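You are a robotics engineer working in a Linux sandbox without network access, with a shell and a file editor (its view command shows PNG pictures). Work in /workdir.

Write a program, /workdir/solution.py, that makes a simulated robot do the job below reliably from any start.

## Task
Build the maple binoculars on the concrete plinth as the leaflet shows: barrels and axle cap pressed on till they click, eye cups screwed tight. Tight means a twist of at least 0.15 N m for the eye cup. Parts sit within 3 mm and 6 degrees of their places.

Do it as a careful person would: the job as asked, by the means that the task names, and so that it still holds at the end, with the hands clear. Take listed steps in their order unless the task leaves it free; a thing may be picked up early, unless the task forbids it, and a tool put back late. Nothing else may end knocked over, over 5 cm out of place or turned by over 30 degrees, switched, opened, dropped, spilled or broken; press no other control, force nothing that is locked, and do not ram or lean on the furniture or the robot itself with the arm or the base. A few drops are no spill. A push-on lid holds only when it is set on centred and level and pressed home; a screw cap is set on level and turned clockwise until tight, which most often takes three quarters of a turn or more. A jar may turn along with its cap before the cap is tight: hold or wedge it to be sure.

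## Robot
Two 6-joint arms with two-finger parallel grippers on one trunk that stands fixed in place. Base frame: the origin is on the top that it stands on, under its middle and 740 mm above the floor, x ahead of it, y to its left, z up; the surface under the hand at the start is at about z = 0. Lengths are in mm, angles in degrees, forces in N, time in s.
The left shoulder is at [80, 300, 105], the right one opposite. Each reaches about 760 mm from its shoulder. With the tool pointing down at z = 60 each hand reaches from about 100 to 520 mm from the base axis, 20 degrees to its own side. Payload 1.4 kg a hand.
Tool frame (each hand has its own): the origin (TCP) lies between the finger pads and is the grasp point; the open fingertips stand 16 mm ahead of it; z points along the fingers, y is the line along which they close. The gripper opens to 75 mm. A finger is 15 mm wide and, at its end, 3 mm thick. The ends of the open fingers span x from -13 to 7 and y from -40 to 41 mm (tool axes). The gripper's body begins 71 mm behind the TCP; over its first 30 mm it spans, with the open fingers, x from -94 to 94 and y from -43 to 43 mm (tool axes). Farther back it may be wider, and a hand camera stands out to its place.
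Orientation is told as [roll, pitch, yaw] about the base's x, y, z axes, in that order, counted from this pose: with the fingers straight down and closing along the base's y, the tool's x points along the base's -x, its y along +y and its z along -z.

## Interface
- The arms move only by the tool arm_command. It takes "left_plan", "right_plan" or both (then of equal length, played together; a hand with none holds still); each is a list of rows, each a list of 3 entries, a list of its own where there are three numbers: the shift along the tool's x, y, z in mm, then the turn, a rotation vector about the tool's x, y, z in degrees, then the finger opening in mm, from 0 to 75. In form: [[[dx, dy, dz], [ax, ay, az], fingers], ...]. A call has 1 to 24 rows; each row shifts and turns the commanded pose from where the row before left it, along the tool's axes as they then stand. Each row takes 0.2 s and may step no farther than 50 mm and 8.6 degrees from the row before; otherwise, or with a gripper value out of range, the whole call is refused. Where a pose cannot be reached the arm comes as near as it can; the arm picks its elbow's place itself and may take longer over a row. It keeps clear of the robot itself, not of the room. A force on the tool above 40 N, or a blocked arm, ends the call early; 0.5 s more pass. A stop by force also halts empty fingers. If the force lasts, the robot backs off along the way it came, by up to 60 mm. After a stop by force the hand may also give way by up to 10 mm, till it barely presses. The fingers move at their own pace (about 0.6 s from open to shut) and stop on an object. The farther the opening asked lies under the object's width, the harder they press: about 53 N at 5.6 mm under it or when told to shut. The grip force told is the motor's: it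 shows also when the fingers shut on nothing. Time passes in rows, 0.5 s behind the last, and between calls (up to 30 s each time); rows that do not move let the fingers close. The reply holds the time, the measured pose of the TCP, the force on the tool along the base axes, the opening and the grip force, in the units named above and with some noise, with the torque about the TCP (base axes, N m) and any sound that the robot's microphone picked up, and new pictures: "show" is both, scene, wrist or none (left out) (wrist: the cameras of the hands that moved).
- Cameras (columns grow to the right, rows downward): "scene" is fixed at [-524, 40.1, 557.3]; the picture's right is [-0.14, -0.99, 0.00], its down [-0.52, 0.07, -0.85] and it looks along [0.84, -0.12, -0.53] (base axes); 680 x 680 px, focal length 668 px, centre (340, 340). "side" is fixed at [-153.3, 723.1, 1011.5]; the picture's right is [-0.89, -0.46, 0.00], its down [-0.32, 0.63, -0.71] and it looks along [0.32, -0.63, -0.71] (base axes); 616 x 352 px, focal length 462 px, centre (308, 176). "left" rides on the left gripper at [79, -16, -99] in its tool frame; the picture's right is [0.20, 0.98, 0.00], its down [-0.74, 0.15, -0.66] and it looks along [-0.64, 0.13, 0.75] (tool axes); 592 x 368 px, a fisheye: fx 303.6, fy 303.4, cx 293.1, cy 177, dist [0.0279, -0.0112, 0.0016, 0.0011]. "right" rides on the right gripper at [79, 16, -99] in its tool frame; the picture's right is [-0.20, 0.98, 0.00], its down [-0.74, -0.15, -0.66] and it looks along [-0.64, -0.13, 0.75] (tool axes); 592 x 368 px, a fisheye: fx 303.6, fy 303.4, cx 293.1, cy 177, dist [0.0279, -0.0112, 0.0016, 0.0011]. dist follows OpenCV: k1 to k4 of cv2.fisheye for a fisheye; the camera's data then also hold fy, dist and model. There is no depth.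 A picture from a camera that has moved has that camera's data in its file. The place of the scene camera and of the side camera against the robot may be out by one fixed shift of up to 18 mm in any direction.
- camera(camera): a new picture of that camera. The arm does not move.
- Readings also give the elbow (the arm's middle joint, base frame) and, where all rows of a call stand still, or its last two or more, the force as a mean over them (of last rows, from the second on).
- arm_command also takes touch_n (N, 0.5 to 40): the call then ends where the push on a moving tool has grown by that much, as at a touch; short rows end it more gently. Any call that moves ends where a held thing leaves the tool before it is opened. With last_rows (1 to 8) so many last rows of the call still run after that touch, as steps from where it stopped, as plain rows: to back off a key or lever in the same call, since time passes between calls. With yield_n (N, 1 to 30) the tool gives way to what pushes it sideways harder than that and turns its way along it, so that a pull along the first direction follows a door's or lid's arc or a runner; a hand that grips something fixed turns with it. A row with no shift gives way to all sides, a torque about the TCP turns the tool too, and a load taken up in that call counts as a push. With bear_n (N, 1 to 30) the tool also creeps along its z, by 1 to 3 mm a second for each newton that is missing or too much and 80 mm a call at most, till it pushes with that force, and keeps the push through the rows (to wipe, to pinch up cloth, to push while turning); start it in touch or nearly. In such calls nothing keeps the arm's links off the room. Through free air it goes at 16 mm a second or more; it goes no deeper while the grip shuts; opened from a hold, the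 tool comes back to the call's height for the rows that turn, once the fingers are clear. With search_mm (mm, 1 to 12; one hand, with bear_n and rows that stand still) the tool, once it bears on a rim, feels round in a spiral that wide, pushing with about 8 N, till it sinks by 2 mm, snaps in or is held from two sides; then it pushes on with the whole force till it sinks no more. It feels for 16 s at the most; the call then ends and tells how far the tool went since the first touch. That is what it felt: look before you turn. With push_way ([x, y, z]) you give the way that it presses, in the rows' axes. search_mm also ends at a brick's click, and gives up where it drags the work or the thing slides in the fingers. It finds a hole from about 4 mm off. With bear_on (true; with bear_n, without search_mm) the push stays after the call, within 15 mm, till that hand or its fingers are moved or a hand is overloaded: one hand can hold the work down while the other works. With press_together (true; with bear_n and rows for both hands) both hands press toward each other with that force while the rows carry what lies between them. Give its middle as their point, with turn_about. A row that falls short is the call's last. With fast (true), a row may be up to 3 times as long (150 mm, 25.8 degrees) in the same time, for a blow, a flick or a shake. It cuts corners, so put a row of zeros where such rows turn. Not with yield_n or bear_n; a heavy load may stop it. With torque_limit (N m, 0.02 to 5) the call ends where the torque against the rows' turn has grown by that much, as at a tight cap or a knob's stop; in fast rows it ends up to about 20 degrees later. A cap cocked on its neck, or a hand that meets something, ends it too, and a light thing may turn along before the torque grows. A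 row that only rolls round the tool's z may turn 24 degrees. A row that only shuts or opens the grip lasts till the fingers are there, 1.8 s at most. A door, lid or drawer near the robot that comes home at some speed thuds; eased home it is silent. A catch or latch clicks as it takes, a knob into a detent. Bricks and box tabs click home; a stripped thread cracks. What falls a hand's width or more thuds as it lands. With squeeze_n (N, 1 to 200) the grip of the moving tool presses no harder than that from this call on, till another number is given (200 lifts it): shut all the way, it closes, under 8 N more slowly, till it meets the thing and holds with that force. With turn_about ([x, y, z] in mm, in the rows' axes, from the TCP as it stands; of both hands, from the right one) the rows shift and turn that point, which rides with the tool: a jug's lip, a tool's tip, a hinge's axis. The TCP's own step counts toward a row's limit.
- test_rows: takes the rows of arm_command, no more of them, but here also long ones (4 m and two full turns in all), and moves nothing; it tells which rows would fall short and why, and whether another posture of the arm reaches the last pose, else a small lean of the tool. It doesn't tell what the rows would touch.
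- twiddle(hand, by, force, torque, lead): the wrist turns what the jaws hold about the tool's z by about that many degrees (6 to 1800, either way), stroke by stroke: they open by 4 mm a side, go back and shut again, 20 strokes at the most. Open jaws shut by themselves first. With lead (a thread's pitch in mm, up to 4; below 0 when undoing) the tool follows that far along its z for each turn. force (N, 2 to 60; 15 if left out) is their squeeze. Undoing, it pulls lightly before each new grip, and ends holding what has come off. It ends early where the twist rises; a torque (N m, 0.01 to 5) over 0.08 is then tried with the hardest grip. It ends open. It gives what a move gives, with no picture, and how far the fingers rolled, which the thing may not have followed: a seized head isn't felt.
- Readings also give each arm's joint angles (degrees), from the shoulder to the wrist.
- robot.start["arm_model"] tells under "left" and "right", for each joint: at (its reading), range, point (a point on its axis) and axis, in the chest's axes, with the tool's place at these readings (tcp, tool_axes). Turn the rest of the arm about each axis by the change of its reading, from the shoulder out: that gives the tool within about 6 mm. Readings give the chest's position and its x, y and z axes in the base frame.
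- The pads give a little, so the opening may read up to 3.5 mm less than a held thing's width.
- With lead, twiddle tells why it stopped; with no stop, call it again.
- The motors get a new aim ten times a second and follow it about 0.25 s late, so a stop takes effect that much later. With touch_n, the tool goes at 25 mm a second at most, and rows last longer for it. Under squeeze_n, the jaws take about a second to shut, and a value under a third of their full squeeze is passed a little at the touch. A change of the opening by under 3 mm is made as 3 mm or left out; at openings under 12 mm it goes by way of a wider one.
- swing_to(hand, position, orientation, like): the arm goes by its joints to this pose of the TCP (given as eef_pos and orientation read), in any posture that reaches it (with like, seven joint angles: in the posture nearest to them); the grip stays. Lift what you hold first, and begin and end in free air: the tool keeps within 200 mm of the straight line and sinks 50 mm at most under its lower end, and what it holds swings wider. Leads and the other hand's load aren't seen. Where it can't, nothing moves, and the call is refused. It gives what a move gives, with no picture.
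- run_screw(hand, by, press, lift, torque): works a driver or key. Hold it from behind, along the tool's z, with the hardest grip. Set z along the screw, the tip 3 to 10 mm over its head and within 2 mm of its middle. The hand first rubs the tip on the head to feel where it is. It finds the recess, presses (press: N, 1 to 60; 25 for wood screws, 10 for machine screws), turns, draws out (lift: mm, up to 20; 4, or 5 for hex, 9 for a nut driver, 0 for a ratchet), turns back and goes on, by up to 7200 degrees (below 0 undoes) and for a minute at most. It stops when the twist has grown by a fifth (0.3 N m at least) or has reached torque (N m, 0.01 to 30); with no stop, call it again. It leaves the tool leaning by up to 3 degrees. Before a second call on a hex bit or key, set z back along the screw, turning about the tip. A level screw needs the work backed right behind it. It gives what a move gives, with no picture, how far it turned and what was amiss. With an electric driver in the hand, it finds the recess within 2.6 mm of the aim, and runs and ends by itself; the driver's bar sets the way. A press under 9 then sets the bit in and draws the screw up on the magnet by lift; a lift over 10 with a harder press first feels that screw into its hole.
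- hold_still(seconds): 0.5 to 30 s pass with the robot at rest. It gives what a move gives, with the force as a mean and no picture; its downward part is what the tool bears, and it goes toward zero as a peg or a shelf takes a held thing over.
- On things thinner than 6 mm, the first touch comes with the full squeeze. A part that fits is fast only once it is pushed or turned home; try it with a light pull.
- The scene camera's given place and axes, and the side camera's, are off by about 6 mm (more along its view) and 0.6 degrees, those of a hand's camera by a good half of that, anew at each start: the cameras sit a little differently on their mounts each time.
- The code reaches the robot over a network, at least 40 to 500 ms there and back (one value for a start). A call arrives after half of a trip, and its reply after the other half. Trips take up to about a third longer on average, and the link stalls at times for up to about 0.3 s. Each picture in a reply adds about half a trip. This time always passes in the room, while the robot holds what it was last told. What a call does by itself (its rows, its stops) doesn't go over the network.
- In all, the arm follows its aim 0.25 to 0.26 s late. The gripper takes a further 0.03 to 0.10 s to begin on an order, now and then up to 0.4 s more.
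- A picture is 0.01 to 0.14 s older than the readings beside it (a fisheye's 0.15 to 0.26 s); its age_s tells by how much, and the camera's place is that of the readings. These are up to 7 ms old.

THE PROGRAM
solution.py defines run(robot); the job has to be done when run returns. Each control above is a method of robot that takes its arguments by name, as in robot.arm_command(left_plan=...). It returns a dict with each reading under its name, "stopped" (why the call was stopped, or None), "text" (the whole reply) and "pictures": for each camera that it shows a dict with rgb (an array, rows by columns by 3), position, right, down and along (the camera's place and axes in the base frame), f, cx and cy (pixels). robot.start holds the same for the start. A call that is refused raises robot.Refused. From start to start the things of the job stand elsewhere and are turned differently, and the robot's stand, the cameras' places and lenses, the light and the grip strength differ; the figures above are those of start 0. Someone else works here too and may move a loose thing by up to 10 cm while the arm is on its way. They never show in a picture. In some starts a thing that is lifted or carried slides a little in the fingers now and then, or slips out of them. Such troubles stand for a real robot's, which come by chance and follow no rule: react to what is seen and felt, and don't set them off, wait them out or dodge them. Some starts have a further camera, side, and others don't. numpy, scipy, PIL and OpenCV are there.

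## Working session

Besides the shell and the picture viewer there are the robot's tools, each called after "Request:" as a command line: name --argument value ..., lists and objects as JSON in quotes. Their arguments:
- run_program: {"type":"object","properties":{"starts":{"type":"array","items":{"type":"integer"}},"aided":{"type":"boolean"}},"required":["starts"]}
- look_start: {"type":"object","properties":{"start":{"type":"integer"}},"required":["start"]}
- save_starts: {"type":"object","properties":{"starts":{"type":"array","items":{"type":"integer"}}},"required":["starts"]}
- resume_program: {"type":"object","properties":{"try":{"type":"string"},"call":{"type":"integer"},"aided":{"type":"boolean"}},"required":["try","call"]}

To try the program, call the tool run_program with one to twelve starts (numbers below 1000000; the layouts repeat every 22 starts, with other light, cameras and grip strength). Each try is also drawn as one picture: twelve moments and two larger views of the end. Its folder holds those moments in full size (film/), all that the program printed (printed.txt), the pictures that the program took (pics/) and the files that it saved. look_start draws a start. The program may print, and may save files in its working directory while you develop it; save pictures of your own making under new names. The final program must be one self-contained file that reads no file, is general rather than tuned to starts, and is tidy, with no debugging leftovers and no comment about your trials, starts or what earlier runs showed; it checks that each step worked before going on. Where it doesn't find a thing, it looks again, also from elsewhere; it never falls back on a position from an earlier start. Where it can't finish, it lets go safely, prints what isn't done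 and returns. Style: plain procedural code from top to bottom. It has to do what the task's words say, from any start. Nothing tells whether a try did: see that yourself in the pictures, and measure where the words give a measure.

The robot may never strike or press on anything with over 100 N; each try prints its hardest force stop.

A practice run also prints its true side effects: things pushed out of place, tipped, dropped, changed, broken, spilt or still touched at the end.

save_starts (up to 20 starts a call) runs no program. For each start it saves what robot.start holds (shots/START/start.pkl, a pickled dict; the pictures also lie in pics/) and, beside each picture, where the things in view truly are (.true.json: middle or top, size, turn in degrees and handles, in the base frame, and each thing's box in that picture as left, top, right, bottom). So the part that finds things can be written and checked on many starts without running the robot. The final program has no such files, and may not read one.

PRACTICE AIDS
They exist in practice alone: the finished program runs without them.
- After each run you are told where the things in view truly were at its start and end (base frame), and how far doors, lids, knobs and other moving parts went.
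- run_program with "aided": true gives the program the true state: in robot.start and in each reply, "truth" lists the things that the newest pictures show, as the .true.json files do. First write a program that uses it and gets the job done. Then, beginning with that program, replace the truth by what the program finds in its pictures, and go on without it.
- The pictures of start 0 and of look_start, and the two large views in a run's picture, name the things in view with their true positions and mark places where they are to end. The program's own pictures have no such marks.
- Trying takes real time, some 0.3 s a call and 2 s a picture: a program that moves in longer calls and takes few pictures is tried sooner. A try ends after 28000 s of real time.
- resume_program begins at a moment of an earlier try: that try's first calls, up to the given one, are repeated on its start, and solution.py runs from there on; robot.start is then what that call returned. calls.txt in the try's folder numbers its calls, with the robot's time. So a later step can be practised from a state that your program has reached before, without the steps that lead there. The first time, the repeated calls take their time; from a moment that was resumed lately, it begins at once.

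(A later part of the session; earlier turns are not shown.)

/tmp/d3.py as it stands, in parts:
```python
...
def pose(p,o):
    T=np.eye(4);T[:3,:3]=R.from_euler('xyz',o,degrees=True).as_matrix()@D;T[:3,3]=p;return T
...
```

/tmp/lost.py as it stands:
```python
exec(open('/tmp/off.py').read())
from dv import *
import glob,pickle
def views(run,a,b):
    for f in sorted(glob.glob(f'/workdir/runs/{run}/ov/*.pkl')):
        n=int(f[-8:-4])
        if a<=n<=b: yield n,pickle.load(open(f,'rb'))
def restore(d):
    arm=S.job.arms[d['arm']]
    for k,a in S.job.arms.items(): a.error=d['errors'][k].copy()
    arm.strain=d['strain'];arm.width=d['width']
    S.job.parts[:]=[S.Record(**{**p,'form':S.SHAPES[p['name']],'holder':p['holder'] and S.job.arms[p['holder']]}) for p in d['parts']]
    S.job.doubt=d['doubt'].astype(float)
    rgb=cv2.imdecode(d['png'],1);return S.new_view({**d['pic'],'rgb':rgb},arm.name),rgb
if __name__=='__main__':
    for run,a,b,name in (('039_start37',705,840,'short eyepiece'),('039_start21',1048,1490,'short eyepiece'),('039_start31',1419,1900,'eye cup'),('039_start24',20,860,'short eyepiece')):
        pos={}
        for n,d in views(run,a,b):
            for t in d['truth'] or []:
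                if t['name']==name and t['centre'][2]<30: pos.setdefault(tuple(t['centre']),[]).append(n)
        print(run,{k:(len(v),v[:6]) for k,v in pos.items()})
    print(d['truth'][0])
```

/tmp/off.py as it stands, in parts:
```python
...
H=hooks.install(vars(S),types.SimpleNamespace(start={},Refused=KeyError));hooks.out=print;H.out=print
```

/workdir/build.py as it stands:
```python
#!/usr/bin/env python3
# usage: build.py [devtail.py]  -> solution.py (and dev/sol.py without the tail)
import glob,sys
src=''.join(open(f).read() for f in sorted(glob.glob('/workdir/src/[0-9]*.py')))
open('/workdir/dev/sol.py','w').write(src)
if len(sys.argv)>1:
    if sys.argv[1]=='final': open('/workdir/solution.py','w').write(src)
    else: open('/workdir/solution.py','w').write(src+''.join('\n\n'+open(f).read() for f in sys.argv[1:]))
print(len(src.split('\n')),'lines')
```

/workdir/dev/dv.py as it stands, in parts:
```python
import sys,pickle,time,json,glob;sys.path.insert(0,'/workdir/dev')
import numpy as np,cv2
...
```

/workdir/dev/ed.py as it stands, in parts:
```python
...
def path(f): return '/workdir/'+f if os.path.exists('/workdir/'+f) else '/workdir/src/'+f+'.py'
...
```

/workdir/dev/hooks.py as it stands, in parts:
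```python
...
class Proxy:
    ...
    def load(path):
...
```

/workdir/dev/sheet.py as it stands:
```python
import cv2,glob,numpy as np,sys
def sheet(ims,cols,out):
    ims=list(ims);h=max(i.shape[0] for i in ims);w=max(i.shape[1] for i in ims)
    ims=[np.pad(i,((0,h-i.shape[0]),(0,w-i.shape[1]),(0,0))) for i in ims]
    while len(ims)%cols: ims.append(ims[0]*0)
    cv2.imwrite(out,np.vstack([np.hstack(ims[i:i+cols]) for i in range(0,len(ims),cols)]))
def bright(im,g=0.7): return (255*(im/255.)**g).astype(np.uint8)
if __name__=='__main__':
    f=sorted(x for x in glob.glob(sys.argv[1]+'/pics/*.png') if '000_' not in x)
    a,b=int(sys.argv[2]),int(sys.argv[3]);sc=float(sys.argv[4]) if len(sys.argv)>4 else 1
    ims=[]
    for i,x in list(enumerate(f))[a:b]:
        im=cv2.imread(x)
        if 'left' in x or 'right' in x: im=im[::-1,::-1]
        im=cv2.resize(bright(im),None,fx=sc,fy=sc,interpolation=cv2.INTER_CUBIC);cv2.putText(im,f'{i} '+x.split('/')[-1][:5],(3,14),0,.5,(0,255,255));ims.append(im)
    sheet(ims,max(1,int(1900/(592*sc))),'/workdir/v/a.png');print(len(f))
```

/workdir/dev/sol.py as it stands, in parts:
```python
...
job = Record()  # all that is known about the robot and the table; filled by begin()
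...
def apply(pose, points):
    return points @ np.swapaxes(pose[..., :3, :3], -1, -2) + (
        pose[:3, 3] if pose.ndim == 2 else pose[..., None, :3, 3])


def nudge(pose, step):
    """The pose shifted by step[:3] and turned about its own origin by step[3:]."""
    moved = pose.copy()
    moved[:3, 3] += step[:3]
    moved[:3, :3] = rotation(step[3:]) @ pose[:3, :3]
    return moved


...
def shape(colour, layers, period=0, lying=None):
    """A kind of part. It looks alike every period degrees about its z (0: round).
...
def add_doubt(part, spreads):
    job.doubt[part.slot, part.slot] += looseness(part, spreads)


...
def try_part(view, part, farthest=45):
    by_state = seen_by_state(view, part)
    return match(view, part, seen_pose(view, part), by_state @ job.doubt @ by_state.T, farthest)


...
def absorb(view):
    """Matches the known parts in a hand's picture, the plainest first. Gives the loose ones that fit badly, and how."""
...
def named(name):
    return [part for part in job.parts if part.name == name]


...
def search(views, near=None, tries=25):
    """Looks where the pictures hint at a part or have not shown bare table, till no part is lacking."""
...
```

View /workdir/v/a.png

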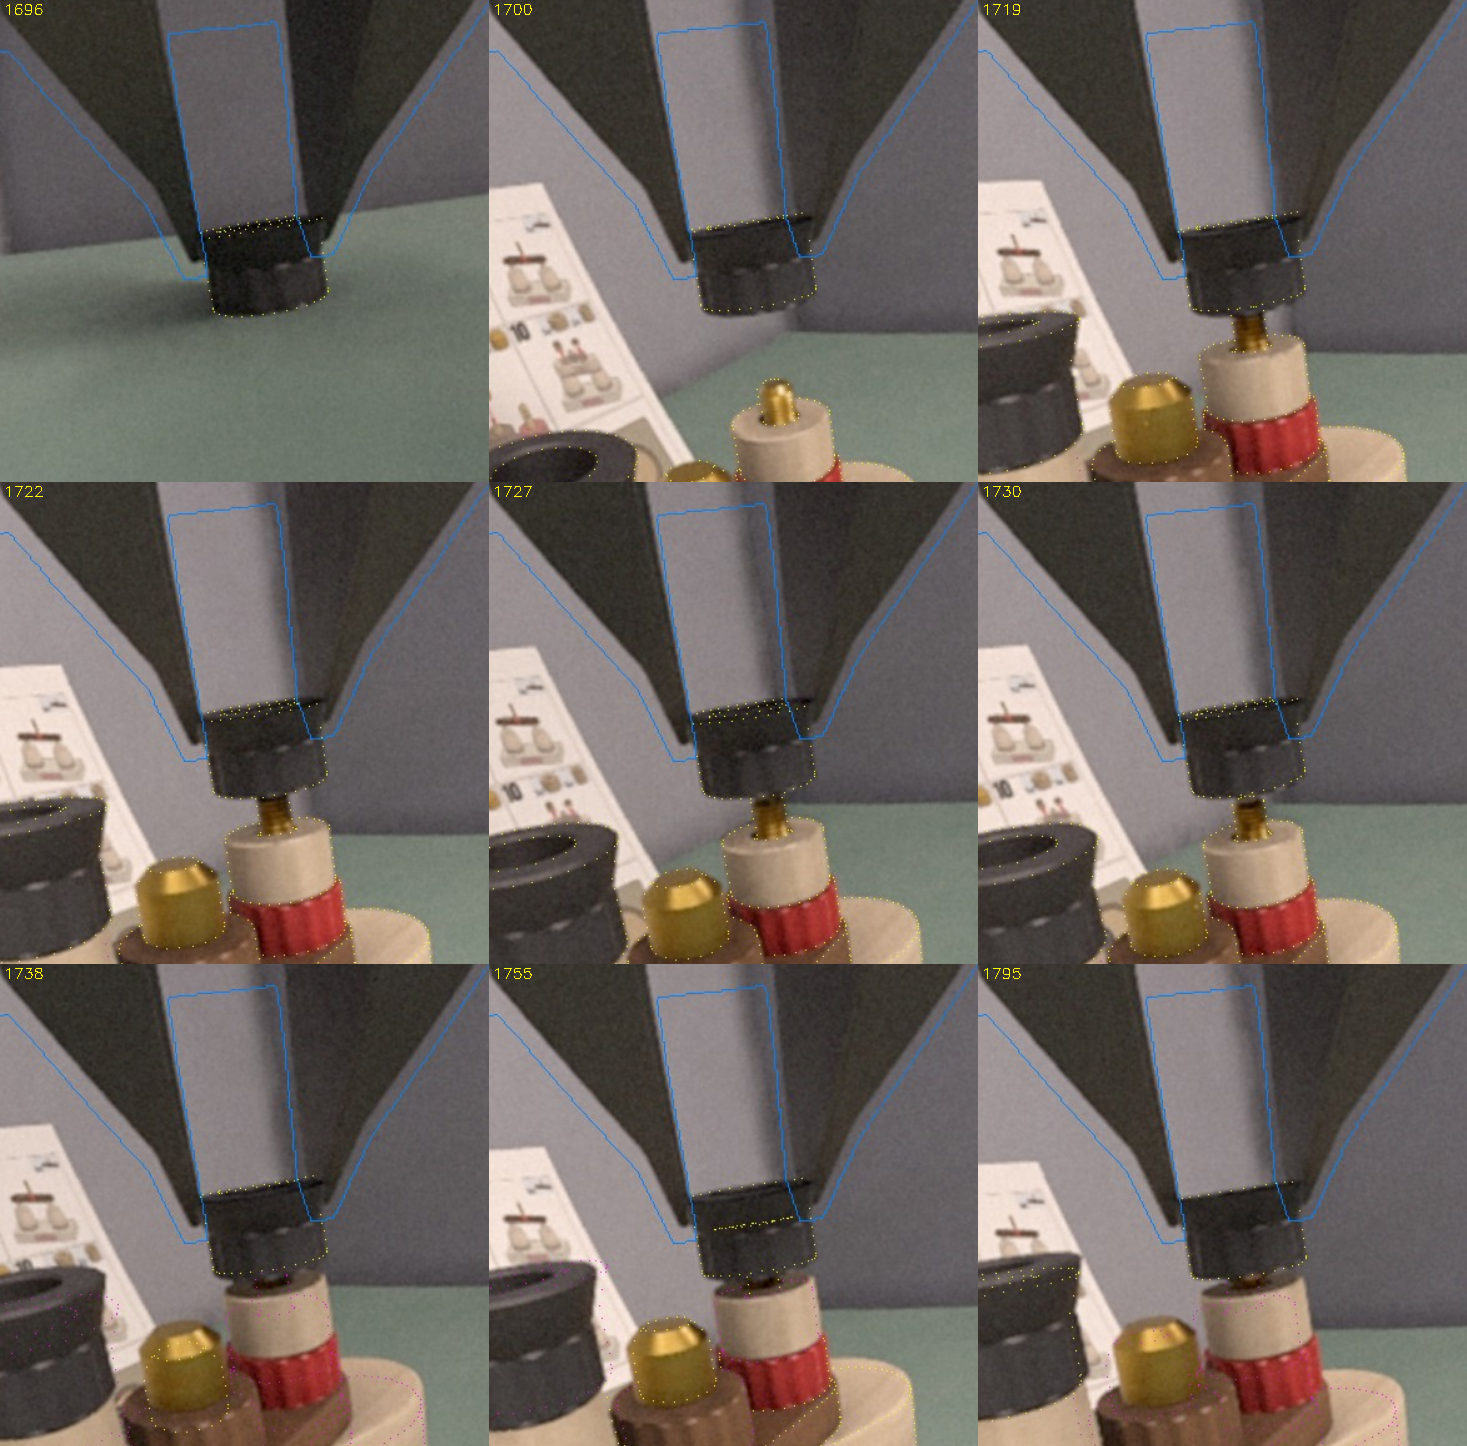

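```bash
cd /workdir; cat > /tmp/pk3.py <<'E'
import re,glob,sys,collections,numpy as np
rows=[]
for f in sorted(sum((glob.glob(f'/workdir/runs/{p}*/log.txt') for p in sys.argv[1:]),[])):
    cur=None;tilt=None
    for l in open(f):
        m=re.search(r' pick \w+ (.*?)\d+ at .* cost ([\d.]+) tilt (-?\d+)',l)
        if m: tilt=int(m[3]);cost=float(m[2]);name=m[1]
        if re.search(r'\] +put_on ',l): cur=dict(f=f.split('/')[-2],name=name,tilt=tilt,cost=cost,pecks=0,bias=0,slid=0,h=[],n=int(l[1:l.index(']')]),sh=[]);rows.append(cur)
        if cur:
            if 'PECK' in l: cur['pecks']+=1;cur['st']=0
            if 'BIAS' in l or 'FALL' in l or 'DROP' in l: cur['bias']=1
            if 'SLID' in l: cur['slid']+=1
            m=re.search(r'HELD (\d+)%',l)
            if m: cur['sh'].append(int(m[1]))
            m=re.search(r'(dip|press) -> .*over-top (-?[\d.]+)',l)
            if m and (float(m[2])<2.5): cur['h'].append(m[1][0]+m[2])
            if 'PLACED' in l or 'Trying again' in l: cur['end']=l.strip()[-40:];cur=None
ok=[r for r in rows if not r['bias'] and r['pecks']]
for t in sorted({r['tilt'] for r in ok}):
    a=[r for r in ok if r['tilt']==t];print(t,len(a),'first %.2f'%np.mean([r['pecks']==1 for r in a]),'slid %.2f'%np.mean([r['slid']>0 for r in a]),'share %.0f'%np.mean([np.median(r['sh']) for r in a]))
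for r in ok:
    if r['pecks']>1 or r['slid']>1: print(r['f'],r['n'],r['name'],r['tilt'],r['cost'],r['pecks'],'slid',r['slid'],r['h'],r.get('end','')[-25:])
E
python3 /tmp/pk3.py 038 039
```

```text
-36 1 first 1.00 slid 0.00 share 83
-30 1 first 1.00 slid 0.00 share 86
-12 3 first 1.00 slid 0.00 share 88
0 3 first 1.00 slid 0.00 share 97
10 20 first 0.95 slid 0.05 share 90
17 126 first 0.98 slid 0.03 share 90
25 133 first 0.95 slid 0.04 share 91
35 55 first 0.89 slid 0.07 share 93
40 15 first 0.87 slid 0.07 share 91
44 8 first 0.75 slid 0.00 share 90
49 3 first 0.33 slid 0.67 share 83
038_start22 596 focus ring 25 7.6 6 slid 0 ['d-2.0', 'd-1.9', 'd-0.7', 'd-0.7', 'd-1.8', 'd-1.7', 'd-1.2', 'd-1.6', 'd-0.6', 'd-0.6', 'd-2.7'] has stuck above its seat.
038_start24 931 eye cup 44 6.9 5 slid 0 ['d-1.1', 'd-1.2', 'd-1.1', 'd-1.3', 'd-0.6', 'd-1.0', 'd-1.2', 'd-1.6', 'd-2.2'] n the eye cup has failed.
038_start26 858 eye cup 44 8.1 3 slid 0 ['d0.0', 'd-0.6', 'd-0.0', 'd0.3', 'd-4.0'] 52 -0.84  0.  ] slant 0.6
038_start28 101 lens hood 25 6.1 2 slid 1 ['d-5.0'] 31 -0.13  0.  ] slant 0.2
038_start28 446 yoke 40 10.6 2 slid 0 ['d-2.8', 'd-2.7', 'd-3.4'] 69 -1.12 -0.2 ] slant 0.9
038_start28 804 eye cup 25 5.1 2 slid 0 ['d0.1', 'd-4.0'] 46 -1.07  0.  ] slant 0.2
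038_start30 517 yoke 35 6.7 2 slid 0 ['d-1.5', 'd-1.5', 'd-4.3'] 61  0.07  0.1 ] slant 0.8
038_start38 433 prism housing 35 6.8 2 slid 0 ['d-0.3', 'd-1.1', 'd-3.8'] 06 -0.16  0.44] slant 1.4
038_start38 662 long eyepiece 40 7.4 2 slid 0 ['d-1.4', 'd-2.0', 'd-6.3'] 16  0.24  0.  ] slant 0.6
038_start41 100 lens hood 17 5.5 1 slid 3 ['d-4.6'] 31 -0.29  0.  ] slant 0.4
039_start21 111 lens hood 17 5.7 7 slid 0 ['d-0.8', 'p-0.0', 'd-0.3', 'p-0.1', 'd-2.7', 'p-2.4', 'd-0.3', 'p0.4', 'd-1.1', 'p-0.8', 'd-0.8', 'p-0.5', 'd-0.5', 'p-0.3'] lens hood does not go on.
039_start21 338 lens hood 10 5.9 5 slid 2 ['d0.5', 'p1.2', 'd-0.4', 'p-0.2', 'd-0.6', 'p-0.8', 'd-0.5', 'p-0.7', 'd-4.2'] 26 -0.3   0.  ] slant 0.5
039_start21 1697 eye cup 49 9.3 5 slid 9 ['d-3.0', 'p-2.5'] 
039_start22 1009 eye cup 25 8.8 3 slid 0 ['d-0.6', 'p-0.8', 'd-1.0', 'p-0.7', 'd-1.8', 'p-5.6'] 62 -0.46  0.  ] slant 0.7
039_start23 1336 eye cup 25 7.1 7 slid 0 ['d-0.3', 'p-0.5', 'd0.0', 'p-0.1', 'd-0.7', 'p-0.9', 'd-0.5', 'p-0.7', 'd-1.0', 'p-1.2', 'd-0.1', 'p-0.4', 'd-1.2', 'p-4.3'] 67 -1.3   0.  ] slant 0.3
039_start24 1641 short eyepiece 35 8.0 7 slid 0 ['d-0.7', 'p-0.6', 'd-0.3', 'p-0.0', 'd-0.4', 'p-0.9', 'd-0.6', 'p-0.8', 'd-0.1', 'p-0.4', 'd-0.6', 'p-0.9', 'd-0.6', 'p-0.9']  eyepiece does not go on.
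039_start25 1279 eye cup 49 9.5 3 slid 0 ['d0.8', 'p1.0', 'd-0.0', 'p-0.3', 'd-2.8'] 3  -0.16  0.  ] slant 0.3
039_start27 193 lens hood 35 8.3 3 slid 1 ['d-0.8', 'p-1.2', 'd0.6', 'p0.4', 'd-6.0'] 36 -0.47  0.  ] slant 0.2
039_start27 392 bridge 17 4.7 2 slid 0 ['d-0.4', 'p-0.6', 'd-4.4'] 32  0.77 -0.52] slant 0.5
039_start31 143 lens hood 35 6.8 3 slid 0 ['d-1.0', 'p-0.5', 'd1.9', 'd-0.7', 'p-0.8', 'd-4.6'] 17 -0.57  0.  ] slant 0.3
039_start31 365 bridge 17 4.3 2 slid 0 ['d-1.3', 'p-2.9', 'd-3.0'] 63  0.48 -0.08] slant 1.0
039_start37 519 focus ring 35 7.0 2 slid 0 ['d-0.5', 'p-1.3', 'd-3.6'] 54  0.13  0.  ] slant 0.4
039_start37 1126 eye cup 25 5.0 3 slid 0 ['d-0.8', 'p-0.6', 'd-0.4', 'p-0.6', 'd-4.2'] 94 -0.22  0.  ] slant 0.1
```

```bash
cd /workdir; cat >> /tmp/pk3.py <<'E'
print()
fl=collections.defaultdict(list);en=collections.defaultdict(list)
for r in rows:
    if not r['h'] or r['name'] in('barrel','axle cap'): continue
    h=[float(x[1:]) for x in r['h']]
    if r['name']=='eye cup': en[r['tilt']].append(h[-1])
    fl[r['name']]+=[float(x[1:]) for x in r['h'][:-2] if x[0]=='p']
for t in sorted(en): print(t,sorted(en[t]))
for k in fl: print(k,len(fl[k]),sorted(fl[k])[:8])
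E
python3 /tmp/pk3.py 037 038 039 | sed -n '/^$/,$p'; grep -h "slide_home\|engage eye cup" runs/03[89]*/log.txt | grep -A1 "engage eye" | grep -o "over-top [-0-9.]*" | sort -k2 -n | tr '\n' ' '
```

```text
25 [-6.0, -5.6, -5.3, -5.2, -5.0, -5.0, -4.9, -4.9, -4.8, -4.8, -4.7, -4.7, -4.7, -4.6, -4.6, -4.6, -4.6, -4.5, -4.5, -4.5, -4.4, -4.4, -4.3, -4.3, -4.3, -4.2, -4.2, -4.2, -4.1, -4.1, -4.0, -4.0, -3.6, -3.3, -0.9, -0.5, -0.2]
35 [-4.3, -4.0, -3.3, -3.1, -2.7]
40 [-4.0]
44 [-4.0, -2.2]
49 [-3.8, -2.8, -2.5]
lens hood 33 [-2.4, -1.3, -1.2, -0.9, -0.9, -0.8, -0.8, -0.7]
lens 2 [0.2, 0.3]
bridge 8 [0.0, 0.1, 0.1, 0.1, 0.5, 0.8, 0.9, 0.9]
prism housing 7 [-2.8, -1.5, -0.9, -0.9, -0.9, -0.7, 0.0]
yoke 14 [-1.7, -1.5, -1.1, -0.9, -0.6, -0.4, -0.4, -0.1]
focus ring 6 [-1.1, -0.5, -0.4, -0.3, -0.1, -0.1]
dioptre ring 1 [-0.1]
long eyepiece 16 [-1.0, -0.6, -0.2, 0.1, 0.1, 0.2, 0.3, 0.3]
short eyepiece 13 [-2.7, -2.6, -0.9, -0.9, -0.8, -0.6, -0.6, -0.4]
eye cup 32 [-2.8, -1.2, -1.1, -1.0, -0.9, -0.9, -0.8, -0.8]
over-top -10.6 over-top -10.3 over-top -10.2 over-top -10.1 over-top -9.9 over-top -9.9 over-top -9.8 over-top -9.8 over-top -9.8 over-top -9.4 over-top -9.3 over-top -9.2 over-top -9.1 over-top -5.4 over-top -5.3 over-top -5.2 over-top -5.1 over-top -5.1 over-top -5.0 over-top -4.9 over-top -4.9 over-top -4.9 over-top -4.8 over-top -4.8 over-top -4.8 over-top -4.8 over-top -4.8 over-top -4.7 over-top -4.6 over-top -4.6 over-top -4.4 over-top -4.2 over-top -3.7 
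```

```bash
cd /workdir; p(){ grep -v "stops so far" runs/$1/log.txt | awk -F'[][]' -v a=$2 -v b=$3 '$2>=a && $2<=b' | grep -v "settle" | grep "$4" | cut -c1-190; echo; }; p 039_start23 1325 1470 "PECK\|pick\|press\|slide\|PLACED\|BIAS\|PRINT"; p 039_start24 1630 1800 "PECK\|pick\|press\|slide\|PLACED\|BIAS\|PRINT"; p 039_start24 1641 1660 .
```

```text
[1336]  pick -> width 29.2 in hand off plan [ 0.59  1.42 -0.1  -0.21  0.24  0.21]
[1349]    line_up -> PECK want [ 0.09 -0.08] got [ 0.14 -0.12] yaw 0.00 0.00
[1352]    press -> al/ac [ 0.63 -0.76] over-top -0.5 over-seat 7.4 tilt [0.91 0.33] yaw 0.0 F [0.3, -0.5, -0.2] w 29.2 
[1361]    line_up -> PECK want [-0.88 -0.05] got [-1.11 -0.1 ] yaw 0.00 0.00
[1364]    press -> al/ac [-0.7  -0.75] over-top -0.1 over-seat 7.8 tilt [1.1  0.07] yaw 0.0 F [-0.6, -0.5, -1.1] w 29.2 
[1373]    line_up -> PECK want [0.97 0.14] got [ 0.8 -0. ] yaw 0.00 0.00
[1376]    press -> al/ac [0.61 0.79] over-top -0.9 over-seat 6.9 tilt [1.02 0.05] yaw 0.0 F [0.0, 0.0, -0.1] w 29.2 
[1380]    line_up -> PECK want [-0.31  0.37] got [-0.59  0.37] yaw 0.00 0.00
[1383]    press -> al/ac [-0.77  0.92] over-top -0.7 over-seat 7.1 tilt [ 1.24 -0.1 ] yaw 0.0 F [0.0, -0.1, -0.5] w 29.2 
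[1389]    line_up -> PECK want [ 1.59 -0.03] got [ 1.84 -0.13] yaw 0.00 0.00
[1392]    press -> al/ac [ 1.46 -0.39] over-top -1.2 over-seat 6.6 tilt [0.94 0.46] yaw 0.0 F [-0.6, 0.3, -0.6] w 29.2 
[1401]    line_up -> PECK want [0.6  0.53] got [0.42 0.46] yaw 0.00 0.00
[1404]    press -> al/ac [-0.1   1.81] over-top -0.4 over-seat 7.4 tilt [ 1.1  -0.13] yaw 0.0 F [0.0, -0.5, -0.2] w 29.2 
[1412]    line_up -> PECK want [ 0.89 -0.69] got [ 0.72 -0.5 ] yaw 0.00 0.00
[1415]    press -> al/ac [ 1.72 -1.  ] over-top -4.3 over-seat 3.4 tilt [1.66 0.75] yaw 0.0 F [0.4, 0.1, 0.0] w 29.2 
[1416]   slide_home -> al/ac [-0.51 -1.24] over-top -5.1 over-seat 2.6 tilt [0.14 0.52] yaw 0.0 F [1.9, 0.7, 0.3] w 29.2 

[1641]  pick -> width 21.2 in hand off plan [-0.26 -1.28  1.02 -0.06 -0.83 -0.14]
[1657]    line_up -> PECK want [-0.02  0.06] got [ 0.16 -0.08] yaw 0.00 0.00
[1660]    press -> al/ac [ 0.82 -0.11] over-top -0.6 over-seat 22.0 tilt [1.74 1.53] yaw 0.0 F [-1.2, -1.0, -2.3] w 21.2 
[1678]    line_up -> PECK want [-0.77  0.03] got [-0.76  0.2 ] yaw 0.00 0.00
[1681]    press -> al/ac [-0.17  0.89] over-top -0.0 over-seat 22.3 tilt [2.01 2.78] yaw 0.0 F [-0.6, -2.2, -2.4] w 21.2 
[1707]    line_up -> PECK want [ 1.13 -0.03] got [ 1.3  -0.25] yaw 0.00 0.00
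[1710]    press -> al/ac [1.55 0.76] over-top -0.9 over-seat 21.5 tilt [2.21 4.45] yaw 0.0 F [0.3, -2.4, -0.3] w 21.2 
[1740]    line_up -> PECK want [0.76 0.24] got [0.77 0.14] yaw 0.00 0.00
[1743]    press -> al/ac [1.17 0.88] over-top -0.8 over-seat 21.6 tilt [2.38 4.73] yaw 0.0 F [0.5, -2.2, -0.8] w 21.2 
[1771]    line_up -> PECK want [-1.41 -0.01] got [-1.37  0.11] yaw 0.00 0.00
[1774]    press -> al/ac [-0.87  1.11] over-top -0.4 over-seat 21.9 tilt [3.   3.79] yaw 0.0 F [-0.1, -2.6, -2.5] w 21.2 

[1641]  pick -> width 21.2 in hand off plan [-0.26 -1.28  1.02 -0.06 -0.83 -0.14]
[1641]  put_on short eyepiece
[1644]   look r 18 HELD 95% step [-0.13 -0.16  0.27  0.46  0.64 -0.31] eye4:92 hou9:89 yok1:70 eye17:95 bri8:87
[1647]   look r 18 HELD 95% step [-0.09 -0.16  0.29  0.39  0.38 -0.27] eye4:89 hou9:89 yok1:76 eye17:95 bri8:74 hou0:53
[1648]   level_out -> al/ac [0.42 0.58] over-top 5.5 over-seat 28.1 tilt [-0.1  -0.03] yaw 0.0 F [1.8, -0.7, -0.5] w 21.2
[1648]   engage short eyepiece
[1649]     look r 18 HELD 95% step [ 0.02 -0.13  0.11  0.22  0.29 -0.15] eye4:95 hou9:85 yok1:65 eye17:95 bri8:73 hou0:63
[1652]     look r 18 HELD 91% step [ 0.04 -0.14  0.07  0.2   0.42 -0.13] eye4:95 hou9:88 yok1:66 eye17:91 bri8:77 hou0:71
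[1655]     look r 18 HELD 93% step [ 0.17 -0.15 -0.11  0.28  0.54 -0.19] rin3:50 eye4:95 hou9:83 yok1:68 eye17:93 bri8:77 hou0:75
[1657]     look r 18 HELD 91% step [ 0.1  -0.13 -0.01  0.24  0.44 -0.16] rin3:55 eye4:95 hou9:87 yok1:76 eye17:92 bri8:74 hou0:71
[1657]    line_up -> PECK want [-0.02  0.06] got [ 0.16 -0.08] yaw 0.00 0.00
[1658]    dip -> al/ac [0.57 0.5 ] over-top -0.7 over-seat 21.9 tilt [1.74 1.55] yaw 0.0 F [-2.2, -0.9, -0.1] w 21.2 
[1660]    press -> al/ac [ 0.82 -0.11] over-top -0.6 over-seat 22.0 tilt [1.74 1.53] yaw 0.0 F [-1.2, -1.0, -2.3] w 21.2 
```

```bash
cd /workdir; grep -v "stops so far" runs/039_start24/log.txt | awk -F'[][]' '$2>=1600 && $2<=1900' | grep -v "look\|settle" | cut -c1-200 | head -60;  cat > /tmp/v1.py <<'E'
import sys;sys.path.insert(0,'/workdir/dev')
from dv import *
import glob
ims=[];run=sys.argv[1]
for n in sys.argv[2:]:
    im=cv2.imread(f'/workdir/runs/{run}/ov/{int(n):04d}.jpg');h,w=im.shape[:2]
    c=im[int(h*.25):int(h*.95),int(w*.28):int(w*.72)];c=cv2.resize(c,None,fx=1.25,fy=1.25);cv2.putText(c,str(n),(3,14),0,.5,(0,255,255));ims.append(c)
sheet(ims,3,'/workdir/v/a.png')
E
python3 /tmp/v1.py 039_start24 1644 1657 1678
```

```text
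    7 lens [170.32 -10.87   0.02] slant 0.1 yaw -0 
[1602]   find_on_guides -> 0.84 [-0.22  0.39  0.19  0.  ]
[1602] carry_out -> PLACED long eyepiece [-0.22  0.39  0.19  0.  ] slant 0.4
[1602] carry_out === 14 short eyepiece cpu 159 real 3609
[1602]  best_move -> cost 17.8 onward 8.0
[1602]  pick right short eyepiece17 at [ 689. -325.] slant 0 w 24 cost 17.8 tilt 44 q [ -5.  60.  49.  30. -14. -15.] -> [108.  64.   0.] slant 0 q [ 69.  12. 122.  25. -41. -58.]
[1615]  pick -> width 21.2 in hand off plan [ 0.48 -1.38 -0.07 -0.24  0.27 -0.19]
[1616]  anchor moved [-0.09 -0.31  0.59 -0.27  0.   -0.01] strain [ 0.07 -0.49 -0.62  0.35  0.   -0.13] -> [ 0.05 -0.24 -0.42 -0.03 -0.01  0.02]
[1626] carry_out -> 
[1626] carry_out === 14 short eyepiece cpu 160 real 3674
[1626]  pick right short eyepiece17 at [106.  62.] slant 0 w 24 cost 8.0 tilt 35 q [ 73.  13. 117.  32. -32. -57.] -> [ 245. -234.  167.] slant 0 q [ 29. -34. 117.  67.  18.  30.]
[1641]  pick -> width 21.2 in hand off plan [-0.26 -1.28  1.02 -0.06 -0.83 -0.14]
[1641]  put_on short eyepiece
[1648]   level_out -> al/ac [0.42 0.58] over-top 5.5 over-seat 28.1 tilt [-0.1  -0.03] yaw 0.0 F [1.8, -0.7, -0.5] w 21.2
[1648]   engage short eyepiece
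[1657]    line_up -> PECK want [-0.02  0.06] got [ 0.16 -0.08] yaw 0.00 0.00
[1658]    dip -> al/ac [0.57 0.5 ] over-top -0.7 over-seat 21.9 tilt [1.74 1.55] yaw 0.0 F [-2.2, -0.9, -0.1] w 21.2 
[1660]    press -> al/ac [ 0.82 -0.11] over-top -0.6 over-seat 22.0 tilt [1.74 1.53] yaw 0.0 F [-1.2, -1.0, -2.3] w 21.2 
[1661]    dip -> al/ac [-1.5  -1.34] over-top 5.6 over-seat 28.1 tilt [ 0.25 -0.03] yaw 0.0 F [0.6, -1.7, -1.8] w 21.2 
[1678]    line_up -> PECK want [-0.77  0.03] got [-0.76  0.2 ] yaw 0.00 0.00
[1679]    dip -> al/ac [-0.21  0.37] over-top -0.3 over-seat 22.1 tilt [2.11 2.84] yaw 0.0 F [-2.7, -0.4, -0.7] w 21.2 
[1681]    press -> al/ac [-0.17  0.89] over-top -0.0 over-seat 22.3 tilt [2.01 2.78] yaw 0.0 F [-0.6, -2.2, -2.4] w 21.2 
[1682]    dip -> al/ac [-2.4  -0.97] over-top 5.6 over-seat 28.0 tilt [0.67 1.34] yaw 0.0 F [0.9, -2.1, -1.2] w 21.2 
[1707]    line_up -> PECK want [ 1.13 -0.03] got [ 1.3  -0.25] yaw 0.00 0.00
[1708]    dip -> al/ac [1.85 1.07] over-top -0.4 over-seat 22.0 tilt [2.07 4.53] yaw 0.0 F [-2.4, -2.6, -0.8] w 21.2 
[1710]    press -> al/ac [1.55 0.76] over-top -0.9 over-seat 21.5 tilt [2.21 4.45] yaw 0.0 F [0.3, -2.4, -0.3] w 21.2 
[1711]    dip -> al/ac [-0.93 -1.04] over-top 6.3 over-seat 28.6 tilt [0.51 2.76] yaw 0.0 F [1.8, -3.4, -1.2] w 21.2 
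[1740]    line_up -> PECK want [0.76 0.24] got [0.77 0.14] yaw 0.00 0.00
[1741]    dip -> al/ac [1.28 0.58] over-top -0.6 over-seat 21.8 tilt [2.34 4.7 ] yaw 0.0 F [-2.3, -1.1, 2.0] w 21.2 
[1743]    press -> al/ac [1.17 0.88] over-top -0.8 over-seat 21.6 tilt [2.38 4.73] yaw 0.0 F [0.5, -2.2, -0.8] w 21.2 
[1744]    dip -> al/ac [-0.57 -1.9 ] over-top 4.8 over-seat 27.2 tilt [1.23 3.21] yaw 0.0 F [1.3, 1.3, -0.4] w 21.2 
[1746]     anchor moved [ 0.31  0.09 -0.    0.02  0.13  0.12] strain [ 0.43 -0.32 -0.46  0.27  0.28  0.22] -> [-0.18 -0.09 -0.37  0.01 -0.02 -0.01]
[1771]    line_up -> PECK want [-1.41 -0.01] got [-1.37  0.11] yaw 0.00 0.00
[1772]    dip -> al/ac [-0.65  0.85] over-top -0.1 over-seat 22.2 tilt [2.88 3.79] yaw 0.0 F [-2.8, -1.5, 0.3] w 21.2 
[1774]    press -> al/ac [-0.87  1.11] over-top -0.4 over-seat 21.9 tilt [3.   3.79] yaw 0.0 F [-0.1, -2.6, -2.5] w 21.2 
[1775]    dip -> al/ac [-2.25 -1.03] over-top 4.3 over-seat 26.6 tilt [2.04 2.43] yaw 0.0 F [0.0, 0.8, -2.6] w 21.2 
[1804]    line_up -> PECK want [1.93 0.06] got [ 2.09 -0.04] yaw 0.00 0.00
[1805]    dip -> al/ac [3.31 1.48] over-top -0.6 over-seat 21.7 tilt [2.78 5.37] yaw 0.0 F [-1.4, -0.2, 0.1] w 21.2 
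[1807]    press -> al/ac [2.96 1.82] over-top -0.9 over-seat 21.4 tilt [2.9  5.38] yaw 0.0 F [-1.0, -1.4, -1.3] w 21.2 
[1808]    dip -> al/ac [ 1.34 -0.22] over-top 5.3 over-seat 27.6 tilt [1.57 3.71] yaw 0.0 F [0.4, -1.0, -1.0] w 21.2 
[1837]    line_up -> PECK want [-0.01 -0.5 ] got [ 0.2  -0.34] yaw 0.00 0.00
[1838]    dip -> al/ac [0.46 0.81] over-top -0.6 over-seat 21.6 tilt [3.4  5.51] yaw 0.0 F [-2.2, -2.8, -1.2] w 21.2 
[1840]    press -> al/ac [0.33 0.98] over-top -0.9 over-seat 21.3 tilt [3.51 5.52] yaw 0.0 F [1.0, -1.2, -1.5] w 21.2 
[1841]    dip -> al/ac [-1.33 -1.6 ] over-top 4.7 over-seat 26.9 tilt [2.48 3.86] yaw 0.0 F [0.6, -1.3, -1.8] w 21.2 
[1841] PRINT Trying again: the short eyepiece does not go on.
[1844] set_aside 
[1855] carry_out === 14 short eyepiece cpu 173 real 4256
[1855]  pick right short eyepiece17 at [122.  30.] slant 0 w 24 cost 9.9 tilt 35 q [ 76.  -2. 136.  12.  -9. -11.] -> [ 245. -234.  168.] slant 0 q [ 30. -32. 117.  69.  22.  37.]
[1868]  pick -> width 21.2 in hand off plan [ 0.31 -1.4   0.84 -0.24  0.26 -0.31]
[1868]  put_on short eyepiece
[1874]   level_out -> al/ac [-0.15  0.48] over-top 5.5 over-seat 27.6 tilt [-0.15 -0.03] yaw 0.0 F [0.8, 1.5, 1.1] w 21.2
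[1874]   BIAS [-1.16 -1.75]
[1874]   engage short eyepiece
[1896]    line_up -> PECK want [-0.06 -0.01] got [ 0.13 -0.07] yaw 0.00 0.00
[1897]    dip -> al/ac [1.7  0.61] over-top -4.1 over-seat 17.9 tilt [2.6 4. ] yaw 0.0 F [0.1, 0.8, -2.2] w 21.2 
[1897]   engage -> al/ac [1.7  0.61] over-top -4.1 over-seat 17.9 tilt [2.6 4. ] yaw 0.0 F [0.1, 0.8, -2.2] w 21.2
[1898]   slide_home -> al/ac [0.37 0.62] over-top -21.9 over-seat 0.0 tilt [-0.5  -0.55] yaw 0.0 F [-0.9, -1.9, -2.9] w 21.2 
```

View /workdir/v/a.png

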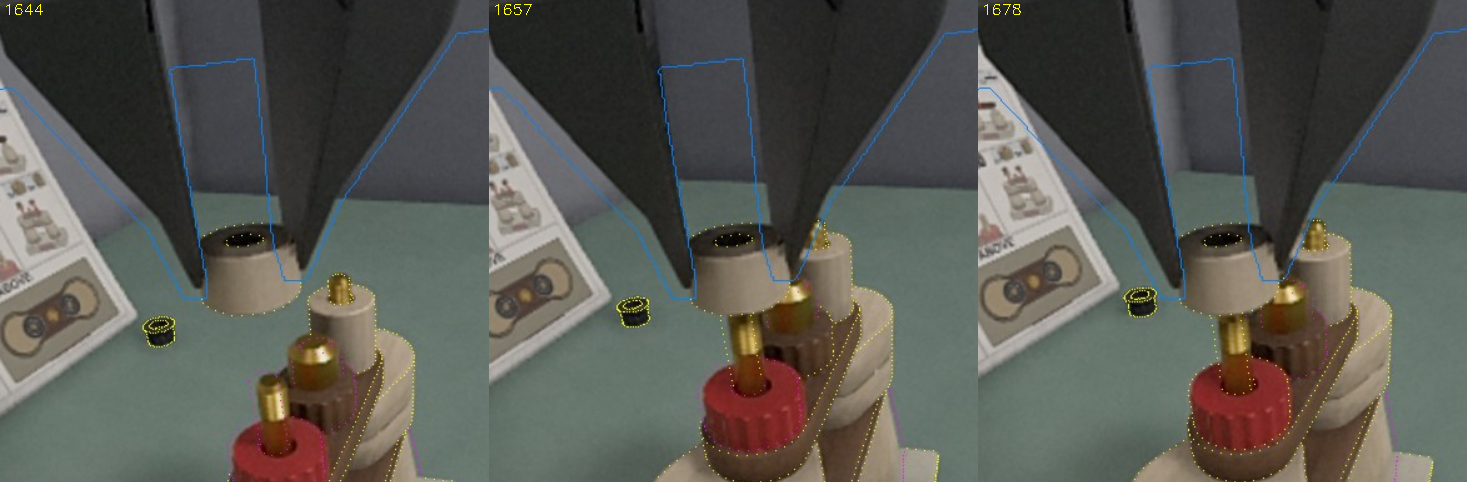

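```bash
cd /workdir; ./build.py >/dev/null; cat /tmp/off.py; cat > /tmp/l3.py <<'E'
__name__='x';exec(open('/tmp/lost.py').read())
np.set_printoptions(precision=2,suppress=True,linewidth=200)
run='039_start24';H.load(run+'/st/1648_engage')
for n,d in views(run,1640,1680):
    v,rgb=restore(d);S.absorb(v)
    P={p.number:p for p in S.job.parts};h=P[9];pl=S.named('plinth')[0].pose
    rel=lambda p,x=0,z=0:S.apply(S.inv(pl)@p,np.array([x,0,z]))[:2]
    t=''
    for sp in([.3,.3,.02,.05,.05,.1],[1,1,.1,.3,.3,2],[1.5,1.5,.1,.5,.5,4]):
      for a in (0,-4,4):
        keep=S.job.doubt.copy(),h.pose;h.pose=S.nudge(h.pose,np.r_[0,0,0,0,0,a]);S.add_doubt(h,sp);f=S.try_part(v,h);S.job.doubt,h.pose=keep
        if f: t+=' %s %.0f'%(rel(v.pose@f.pose,20,78),100*f.share)
      t+='\n      '
    r=S.named('dioptre ring')[0];keep=S.job.doubt.copy();S.add_doubt(r,[1.5,1.5,.3,.5,.5,0]);f=S.try_part(v,r);S.job.doubt=keep
    print(n,'pin',rel(h.pose,20,78),'ring',rel(r.pose),'free',f and (rel(v.pose@f.pose),round(f.share,2)),'\n      ',t)
E
python3 /tmp/l3.py
```

```text
import numpy as np,cv2;import sys,os,time;sys.path.insert(0,'/workdir/dev');os.makedirs('/tmp/w',exist_ok=True);os.chdir('/tmp/w')
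import sol as S,hooks,types
H=hooks.install(vars(S),types.SimpleNamespace(start={},Refused=KeyError));hooks.out=print;H.out=print
1640 pin [-32.25  -2.29] ring [32.02 -3.15] free None 
       
      
      
      
1644 pin [-30.62  -0.69] ring [33.63 -3.47] free (array([34.51, -1.63]), np.float64(0.92)) 
        [-30.73  -0.57] 89 [-30.59  -1.86] 82 [-30.62   0.54] 71
       [-30.83  -0.53] 93 [-30.91  -0.65] 93 [-30.69  -0.4 ] 93
       [-30.9   -0.55] 93 [-30.87  -0.6 ] 93 [-30.83  -0.47] 92
      
1647 pin [-30.05  -0.37] ring [34.29 -2.68] free (array([35.25, -0.98]), np.float64(0.94)) 
        [-30.19  -0.45] 89 [-30.25  -1.53] 75 [-30.17   0.96] 72
       [-30.45  -0.55] 91 [-30.44  -0.57] 91 [-30.27  -0.45] 87
       [-30.55  -0.56] 91 [-30.47  -0.54] 93 [-30.41  -0.52] 88
      
1649 pin [-29.89  -0.24] ring [34.54 -2.54] free (array([35.35, -0.73]), np.float64(0.94)) 
        [-30.1   -0.13] 81 [-29.97  -1.52] 75 [-29.97   1.03] 74
       [-30.28  -0.05] 85 [-30.25  -0.16] 88 [-30.22  -0.04] 85
       [-30.4  -0. ] 87 [-30.28  -0.17] 89 [-30.28  -0.05] 86
      
1652 pin [-29.66   0.  ] ring [34.81 -2.06] free (array([35.76, -0.22]), np.float64(0.94)) 
        [-29.68  -0.07] 84 [-29.73  -1.36] 78 [-29.82   1.33] 75
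       [-29.69  -0.18] 88 [-29.76  -0.12] 87 [-29.28  -0.07] 80
       [-29.55  -0.3 ] 85 [-29.62  -0.16] 90 [-28.94  -0.32] 83
      
1655 pin [-29.71  -0.15] ring [34.8  -2.39] free (array([35.64, -0.56]), np.float64(0.92)) 
        [-29.87  -0.04] 83 [-29.88  -1.52] 90 [-29.84   1.21] 82
       [-29.85  -0.95] 88 [-29.97  -1.37] 86 [-30.08   0.33] 88
       [-30.42   0.16] 89 [-29.83  -0.96] 92 [-29.79   0.2 ] 85
      
1657 pin [-29.81  -0.25] ring [34.74 -2.61] free (array([35.48, -0.86]), np.float64(0.92)) 
        [-30.    -0.17] 87 [-30.02  -1.58] 88 [-30.     1.06] 84
       [-30.31  -0.22] 89 [-30.21  -0.21] 91 [-29.94   0.15] 91
       [-30.66  -0.22] 89 [-30.14  -0.07] 91 [-29.32   0.13] 89
      
1662 pin [-29.84  -0.28] ring [34.72 -2.68] free (array([35.49, -1.03]), np.float64(0.92)) 
        [-29.98  -0.27] 88 [-30.01  -1.7 ] 85 [-29.97   1.11] 77
       [-30.28  -0.26] 90 [-29.99  -0.79] 86 [-30.14   0.14] 86
       [-30.45  -0.61] 86 [-29.92  -0.2 ] 87 [-29.32  -0.54] 84
      
1666 pin [-29.87  -0.17] ring [34.85 -2.24] free (array([35.22, -1.14]), np.float64(0.94)) 
        [-30.    -0.22] 91 [-29.98  -1.6 ] 86 [-30.02   1.12] 73
       [-30.23  -0.23] 94 [-30.05  -1.03] 82 [-29.59  -0.05] 84
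       [-30.41  -0.3 ] 94 [-30.32  -0.36] 94 [-28.56   0.14] 92
      
1669 pin [-29.93  -0.21] ring [34.89 -2.18] free (array([35.38, -1.16]), np.float64(0.92)) 
        [-30.02  -0.37] 87 [-30.13  -1.69] 84 [-29.97   0.99] 79
       [-30.37  -0.56] 94 [-30.32  -0.63] 96 [-30.3    2.39] 74
       [-30.43  -0.6 ] 93 [-30.16  -0.62] 91 [-29.11   2.78] 76
      
1672 pin [-29.97  -0.22] ring [34.95 -2.04] free (array([35.42, -1.09]), np.float64(0.9)) 
        [-30.19  -0.45] 90 [-30.15  -1.79] 86 [-30.08   0.88] 77
       [-30.54  -0.56] 90 [-30.54  -0.72] 95 [-30.73   2.29] 78
       [-30.69  -0.57] 87 [-30.63  -0.67] 91 [-28.97   2.81] 73
      
1675 pin [-30.03  -0.22] ring [34.98 -1.94] free (array([35.12, -1.14]), np.float64(0.92)) 
        [-30.27  -0.26] 90 [-30.17  -1.69] 85 [-30.13   1.  ] 73
       [-30.45  -0.15] 90 [-30.52  -0.16] 92 [-30.41  -0.04] 90
       [-30.56  -0.14] 90 [-30.58  -0.17] 92 [-30.36  -0.04] 91
      
1678 pin [-30.05  -0.24] ring [35.02 -1.9 ] free (array([35.43, -1.16]), np.float64(0.9)) 
        [-30.23  -0.22] 88 [-30.28  -1.55] 83 [-30.2    1.18] 72
       [-30.53  -0.58] 93 [-30.51  -0.67] 90 [-30.35  -0.56] 84
       [-29.04  -0.37] 89 [-30.59  -0.66] 90 [-29.21  -0.39] 83
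      
```

```bash
cd /workdir; sed -i 's/h=P\[9\]/h=P[0]/' /tmp/l3.py; python3 /tmp/l3.py | head -44; python3 - <<'E'
import cv2
ims=[cv2.imread(f'/workdir/runs/039_start24/ov/{n}.jpg') for n in(1644,1657)]
cv2.imwrite('/workdir/v/a.png',cv2.hconcat([cv2.resize(i[250:,250:650],None,fx=2,fy=2) for i in ims]))
E
```

```text
1640 pin [31.41 -4.5 ] ring [32.02 -3.15] free None 
       
      
      
      
1644 pin [32.98 -4.79] ring [33.63 -3.47] free (array([34.51, -1.63]), np.float64(0.92)) 
        [33.16 -4.38] 49 [33.06 -3.14] 72 [33.52 -6.01] 32
       [33.74 -2.68] 78 [33.7  -2.67] 76 [33.77 -2.67] 79
       [33.75 -2.6 ] 90 [33.69 -2.57] 93 [34.04 -2.47] 89
      
1647 pin [33.66 -3.98] ring [34.29 -2.68] free (array([35.25, -0.98]), np.float64(0.94)) 
        [33.74 -3.8 ] 52 [33.82 -2.44] 66 [34.08 -5.25] 30
       [34.4  -1.91] 89 [34.45 -1.9 ] 86 [34.41 -1.91] 91
       [34.49 -1.79] 98 [34.53 -1.79] 89 [34.59 -1.75] 96
      
1649 pin [33.93 -3.69] ring [34.54 -2.54] free (array([35.35, -0.73]), np.float64(0.94)) 
        [33.99 -3.65] 62 [33.72 -2.37] 79 [34.35 -5.  ] 63
       [33.73 -2.25] 87 [33.63 -2.32] 76 [34.36 -5.  ] 63
       [33.76 -2.11] 91 [33.66 -2.28] 79 [34.   -1.97] 93
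      
1652 pin [34.1  -3.24] ring [34.81 -2.06] free (array([35.76, -0.22]), np.float64(0.94)) 
        [34.07 -3.29] 70 [33.78 -1.97] 77 [34.36 -4.57] 65
       [33.78 -1.84] 84 [33.75 -1.88] 84 [34.28 -4.6 ] 64
       [33.83 -1.69] 96 [33.77 -1.71] 91 [34.13 -4.73] 69
      
1655 pin [34.12 -3.6 ] ring [34.8  -2.39] free (array([35.64, -0.56]), np.float64(0.92)) 
        [34.2  -3.63] 71 [33.84 -2.27] 78 [34.62 -4.91] 60
       [33.84 -2.09] 92 [33.81 -2.16] 77 [33.82 -2.13] 87
       [34.2 -1.8] 91 [33.91 -2.05] 83 [34.52 -4.95] 60
      
1657 pin [34.01 -3.9 ] ring [34.74 -2.61] free (array([35.48, -0.86]), np.float64(0.92)) 
        [34.01 -3.93] 71 [33.66 -2.54] 82 [34.32 -5.22] 58
       [33.78 -2.33] 85 [33.6  -2.44] 85 [33.65 -2.41] 91
       [33.9  -2.17] 93 [33.63 -2.4 ] 83 [34.01 -3.85] 63
      
1662 pin [34.05 -3.98] ring [34.72 -2.68] free (array([35.49, -1.03]), np.float64(0.92)) 
        [34.09 -3.97] 68 [33.85 -2.67] 77 [34.42 -5.32] 61
       [33.85 -2.53] 84 [33.76 -2.65] 78 [34.36 -5.37] 63
       [34.13 -2.29] 90 [33.7  -2.68] 79 [34.09 -3.92] 65
      
1666 pin [33.79 -4.12] ring [34.85 -2.24] free (array([35.22, -1.14]), np.float64(0.94)) 
        [33.64 -4.2 ] 68 [33.45 -2.87] 84 [34.06 -5.52] 61
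       [33.25 -2.86] 97 [33.26 -2.85] 91 [34.07 -5.51] 65
       [33.25 -2.74] 97 [33.28 -2.81] 91 [33.86 -5.62] 62
```

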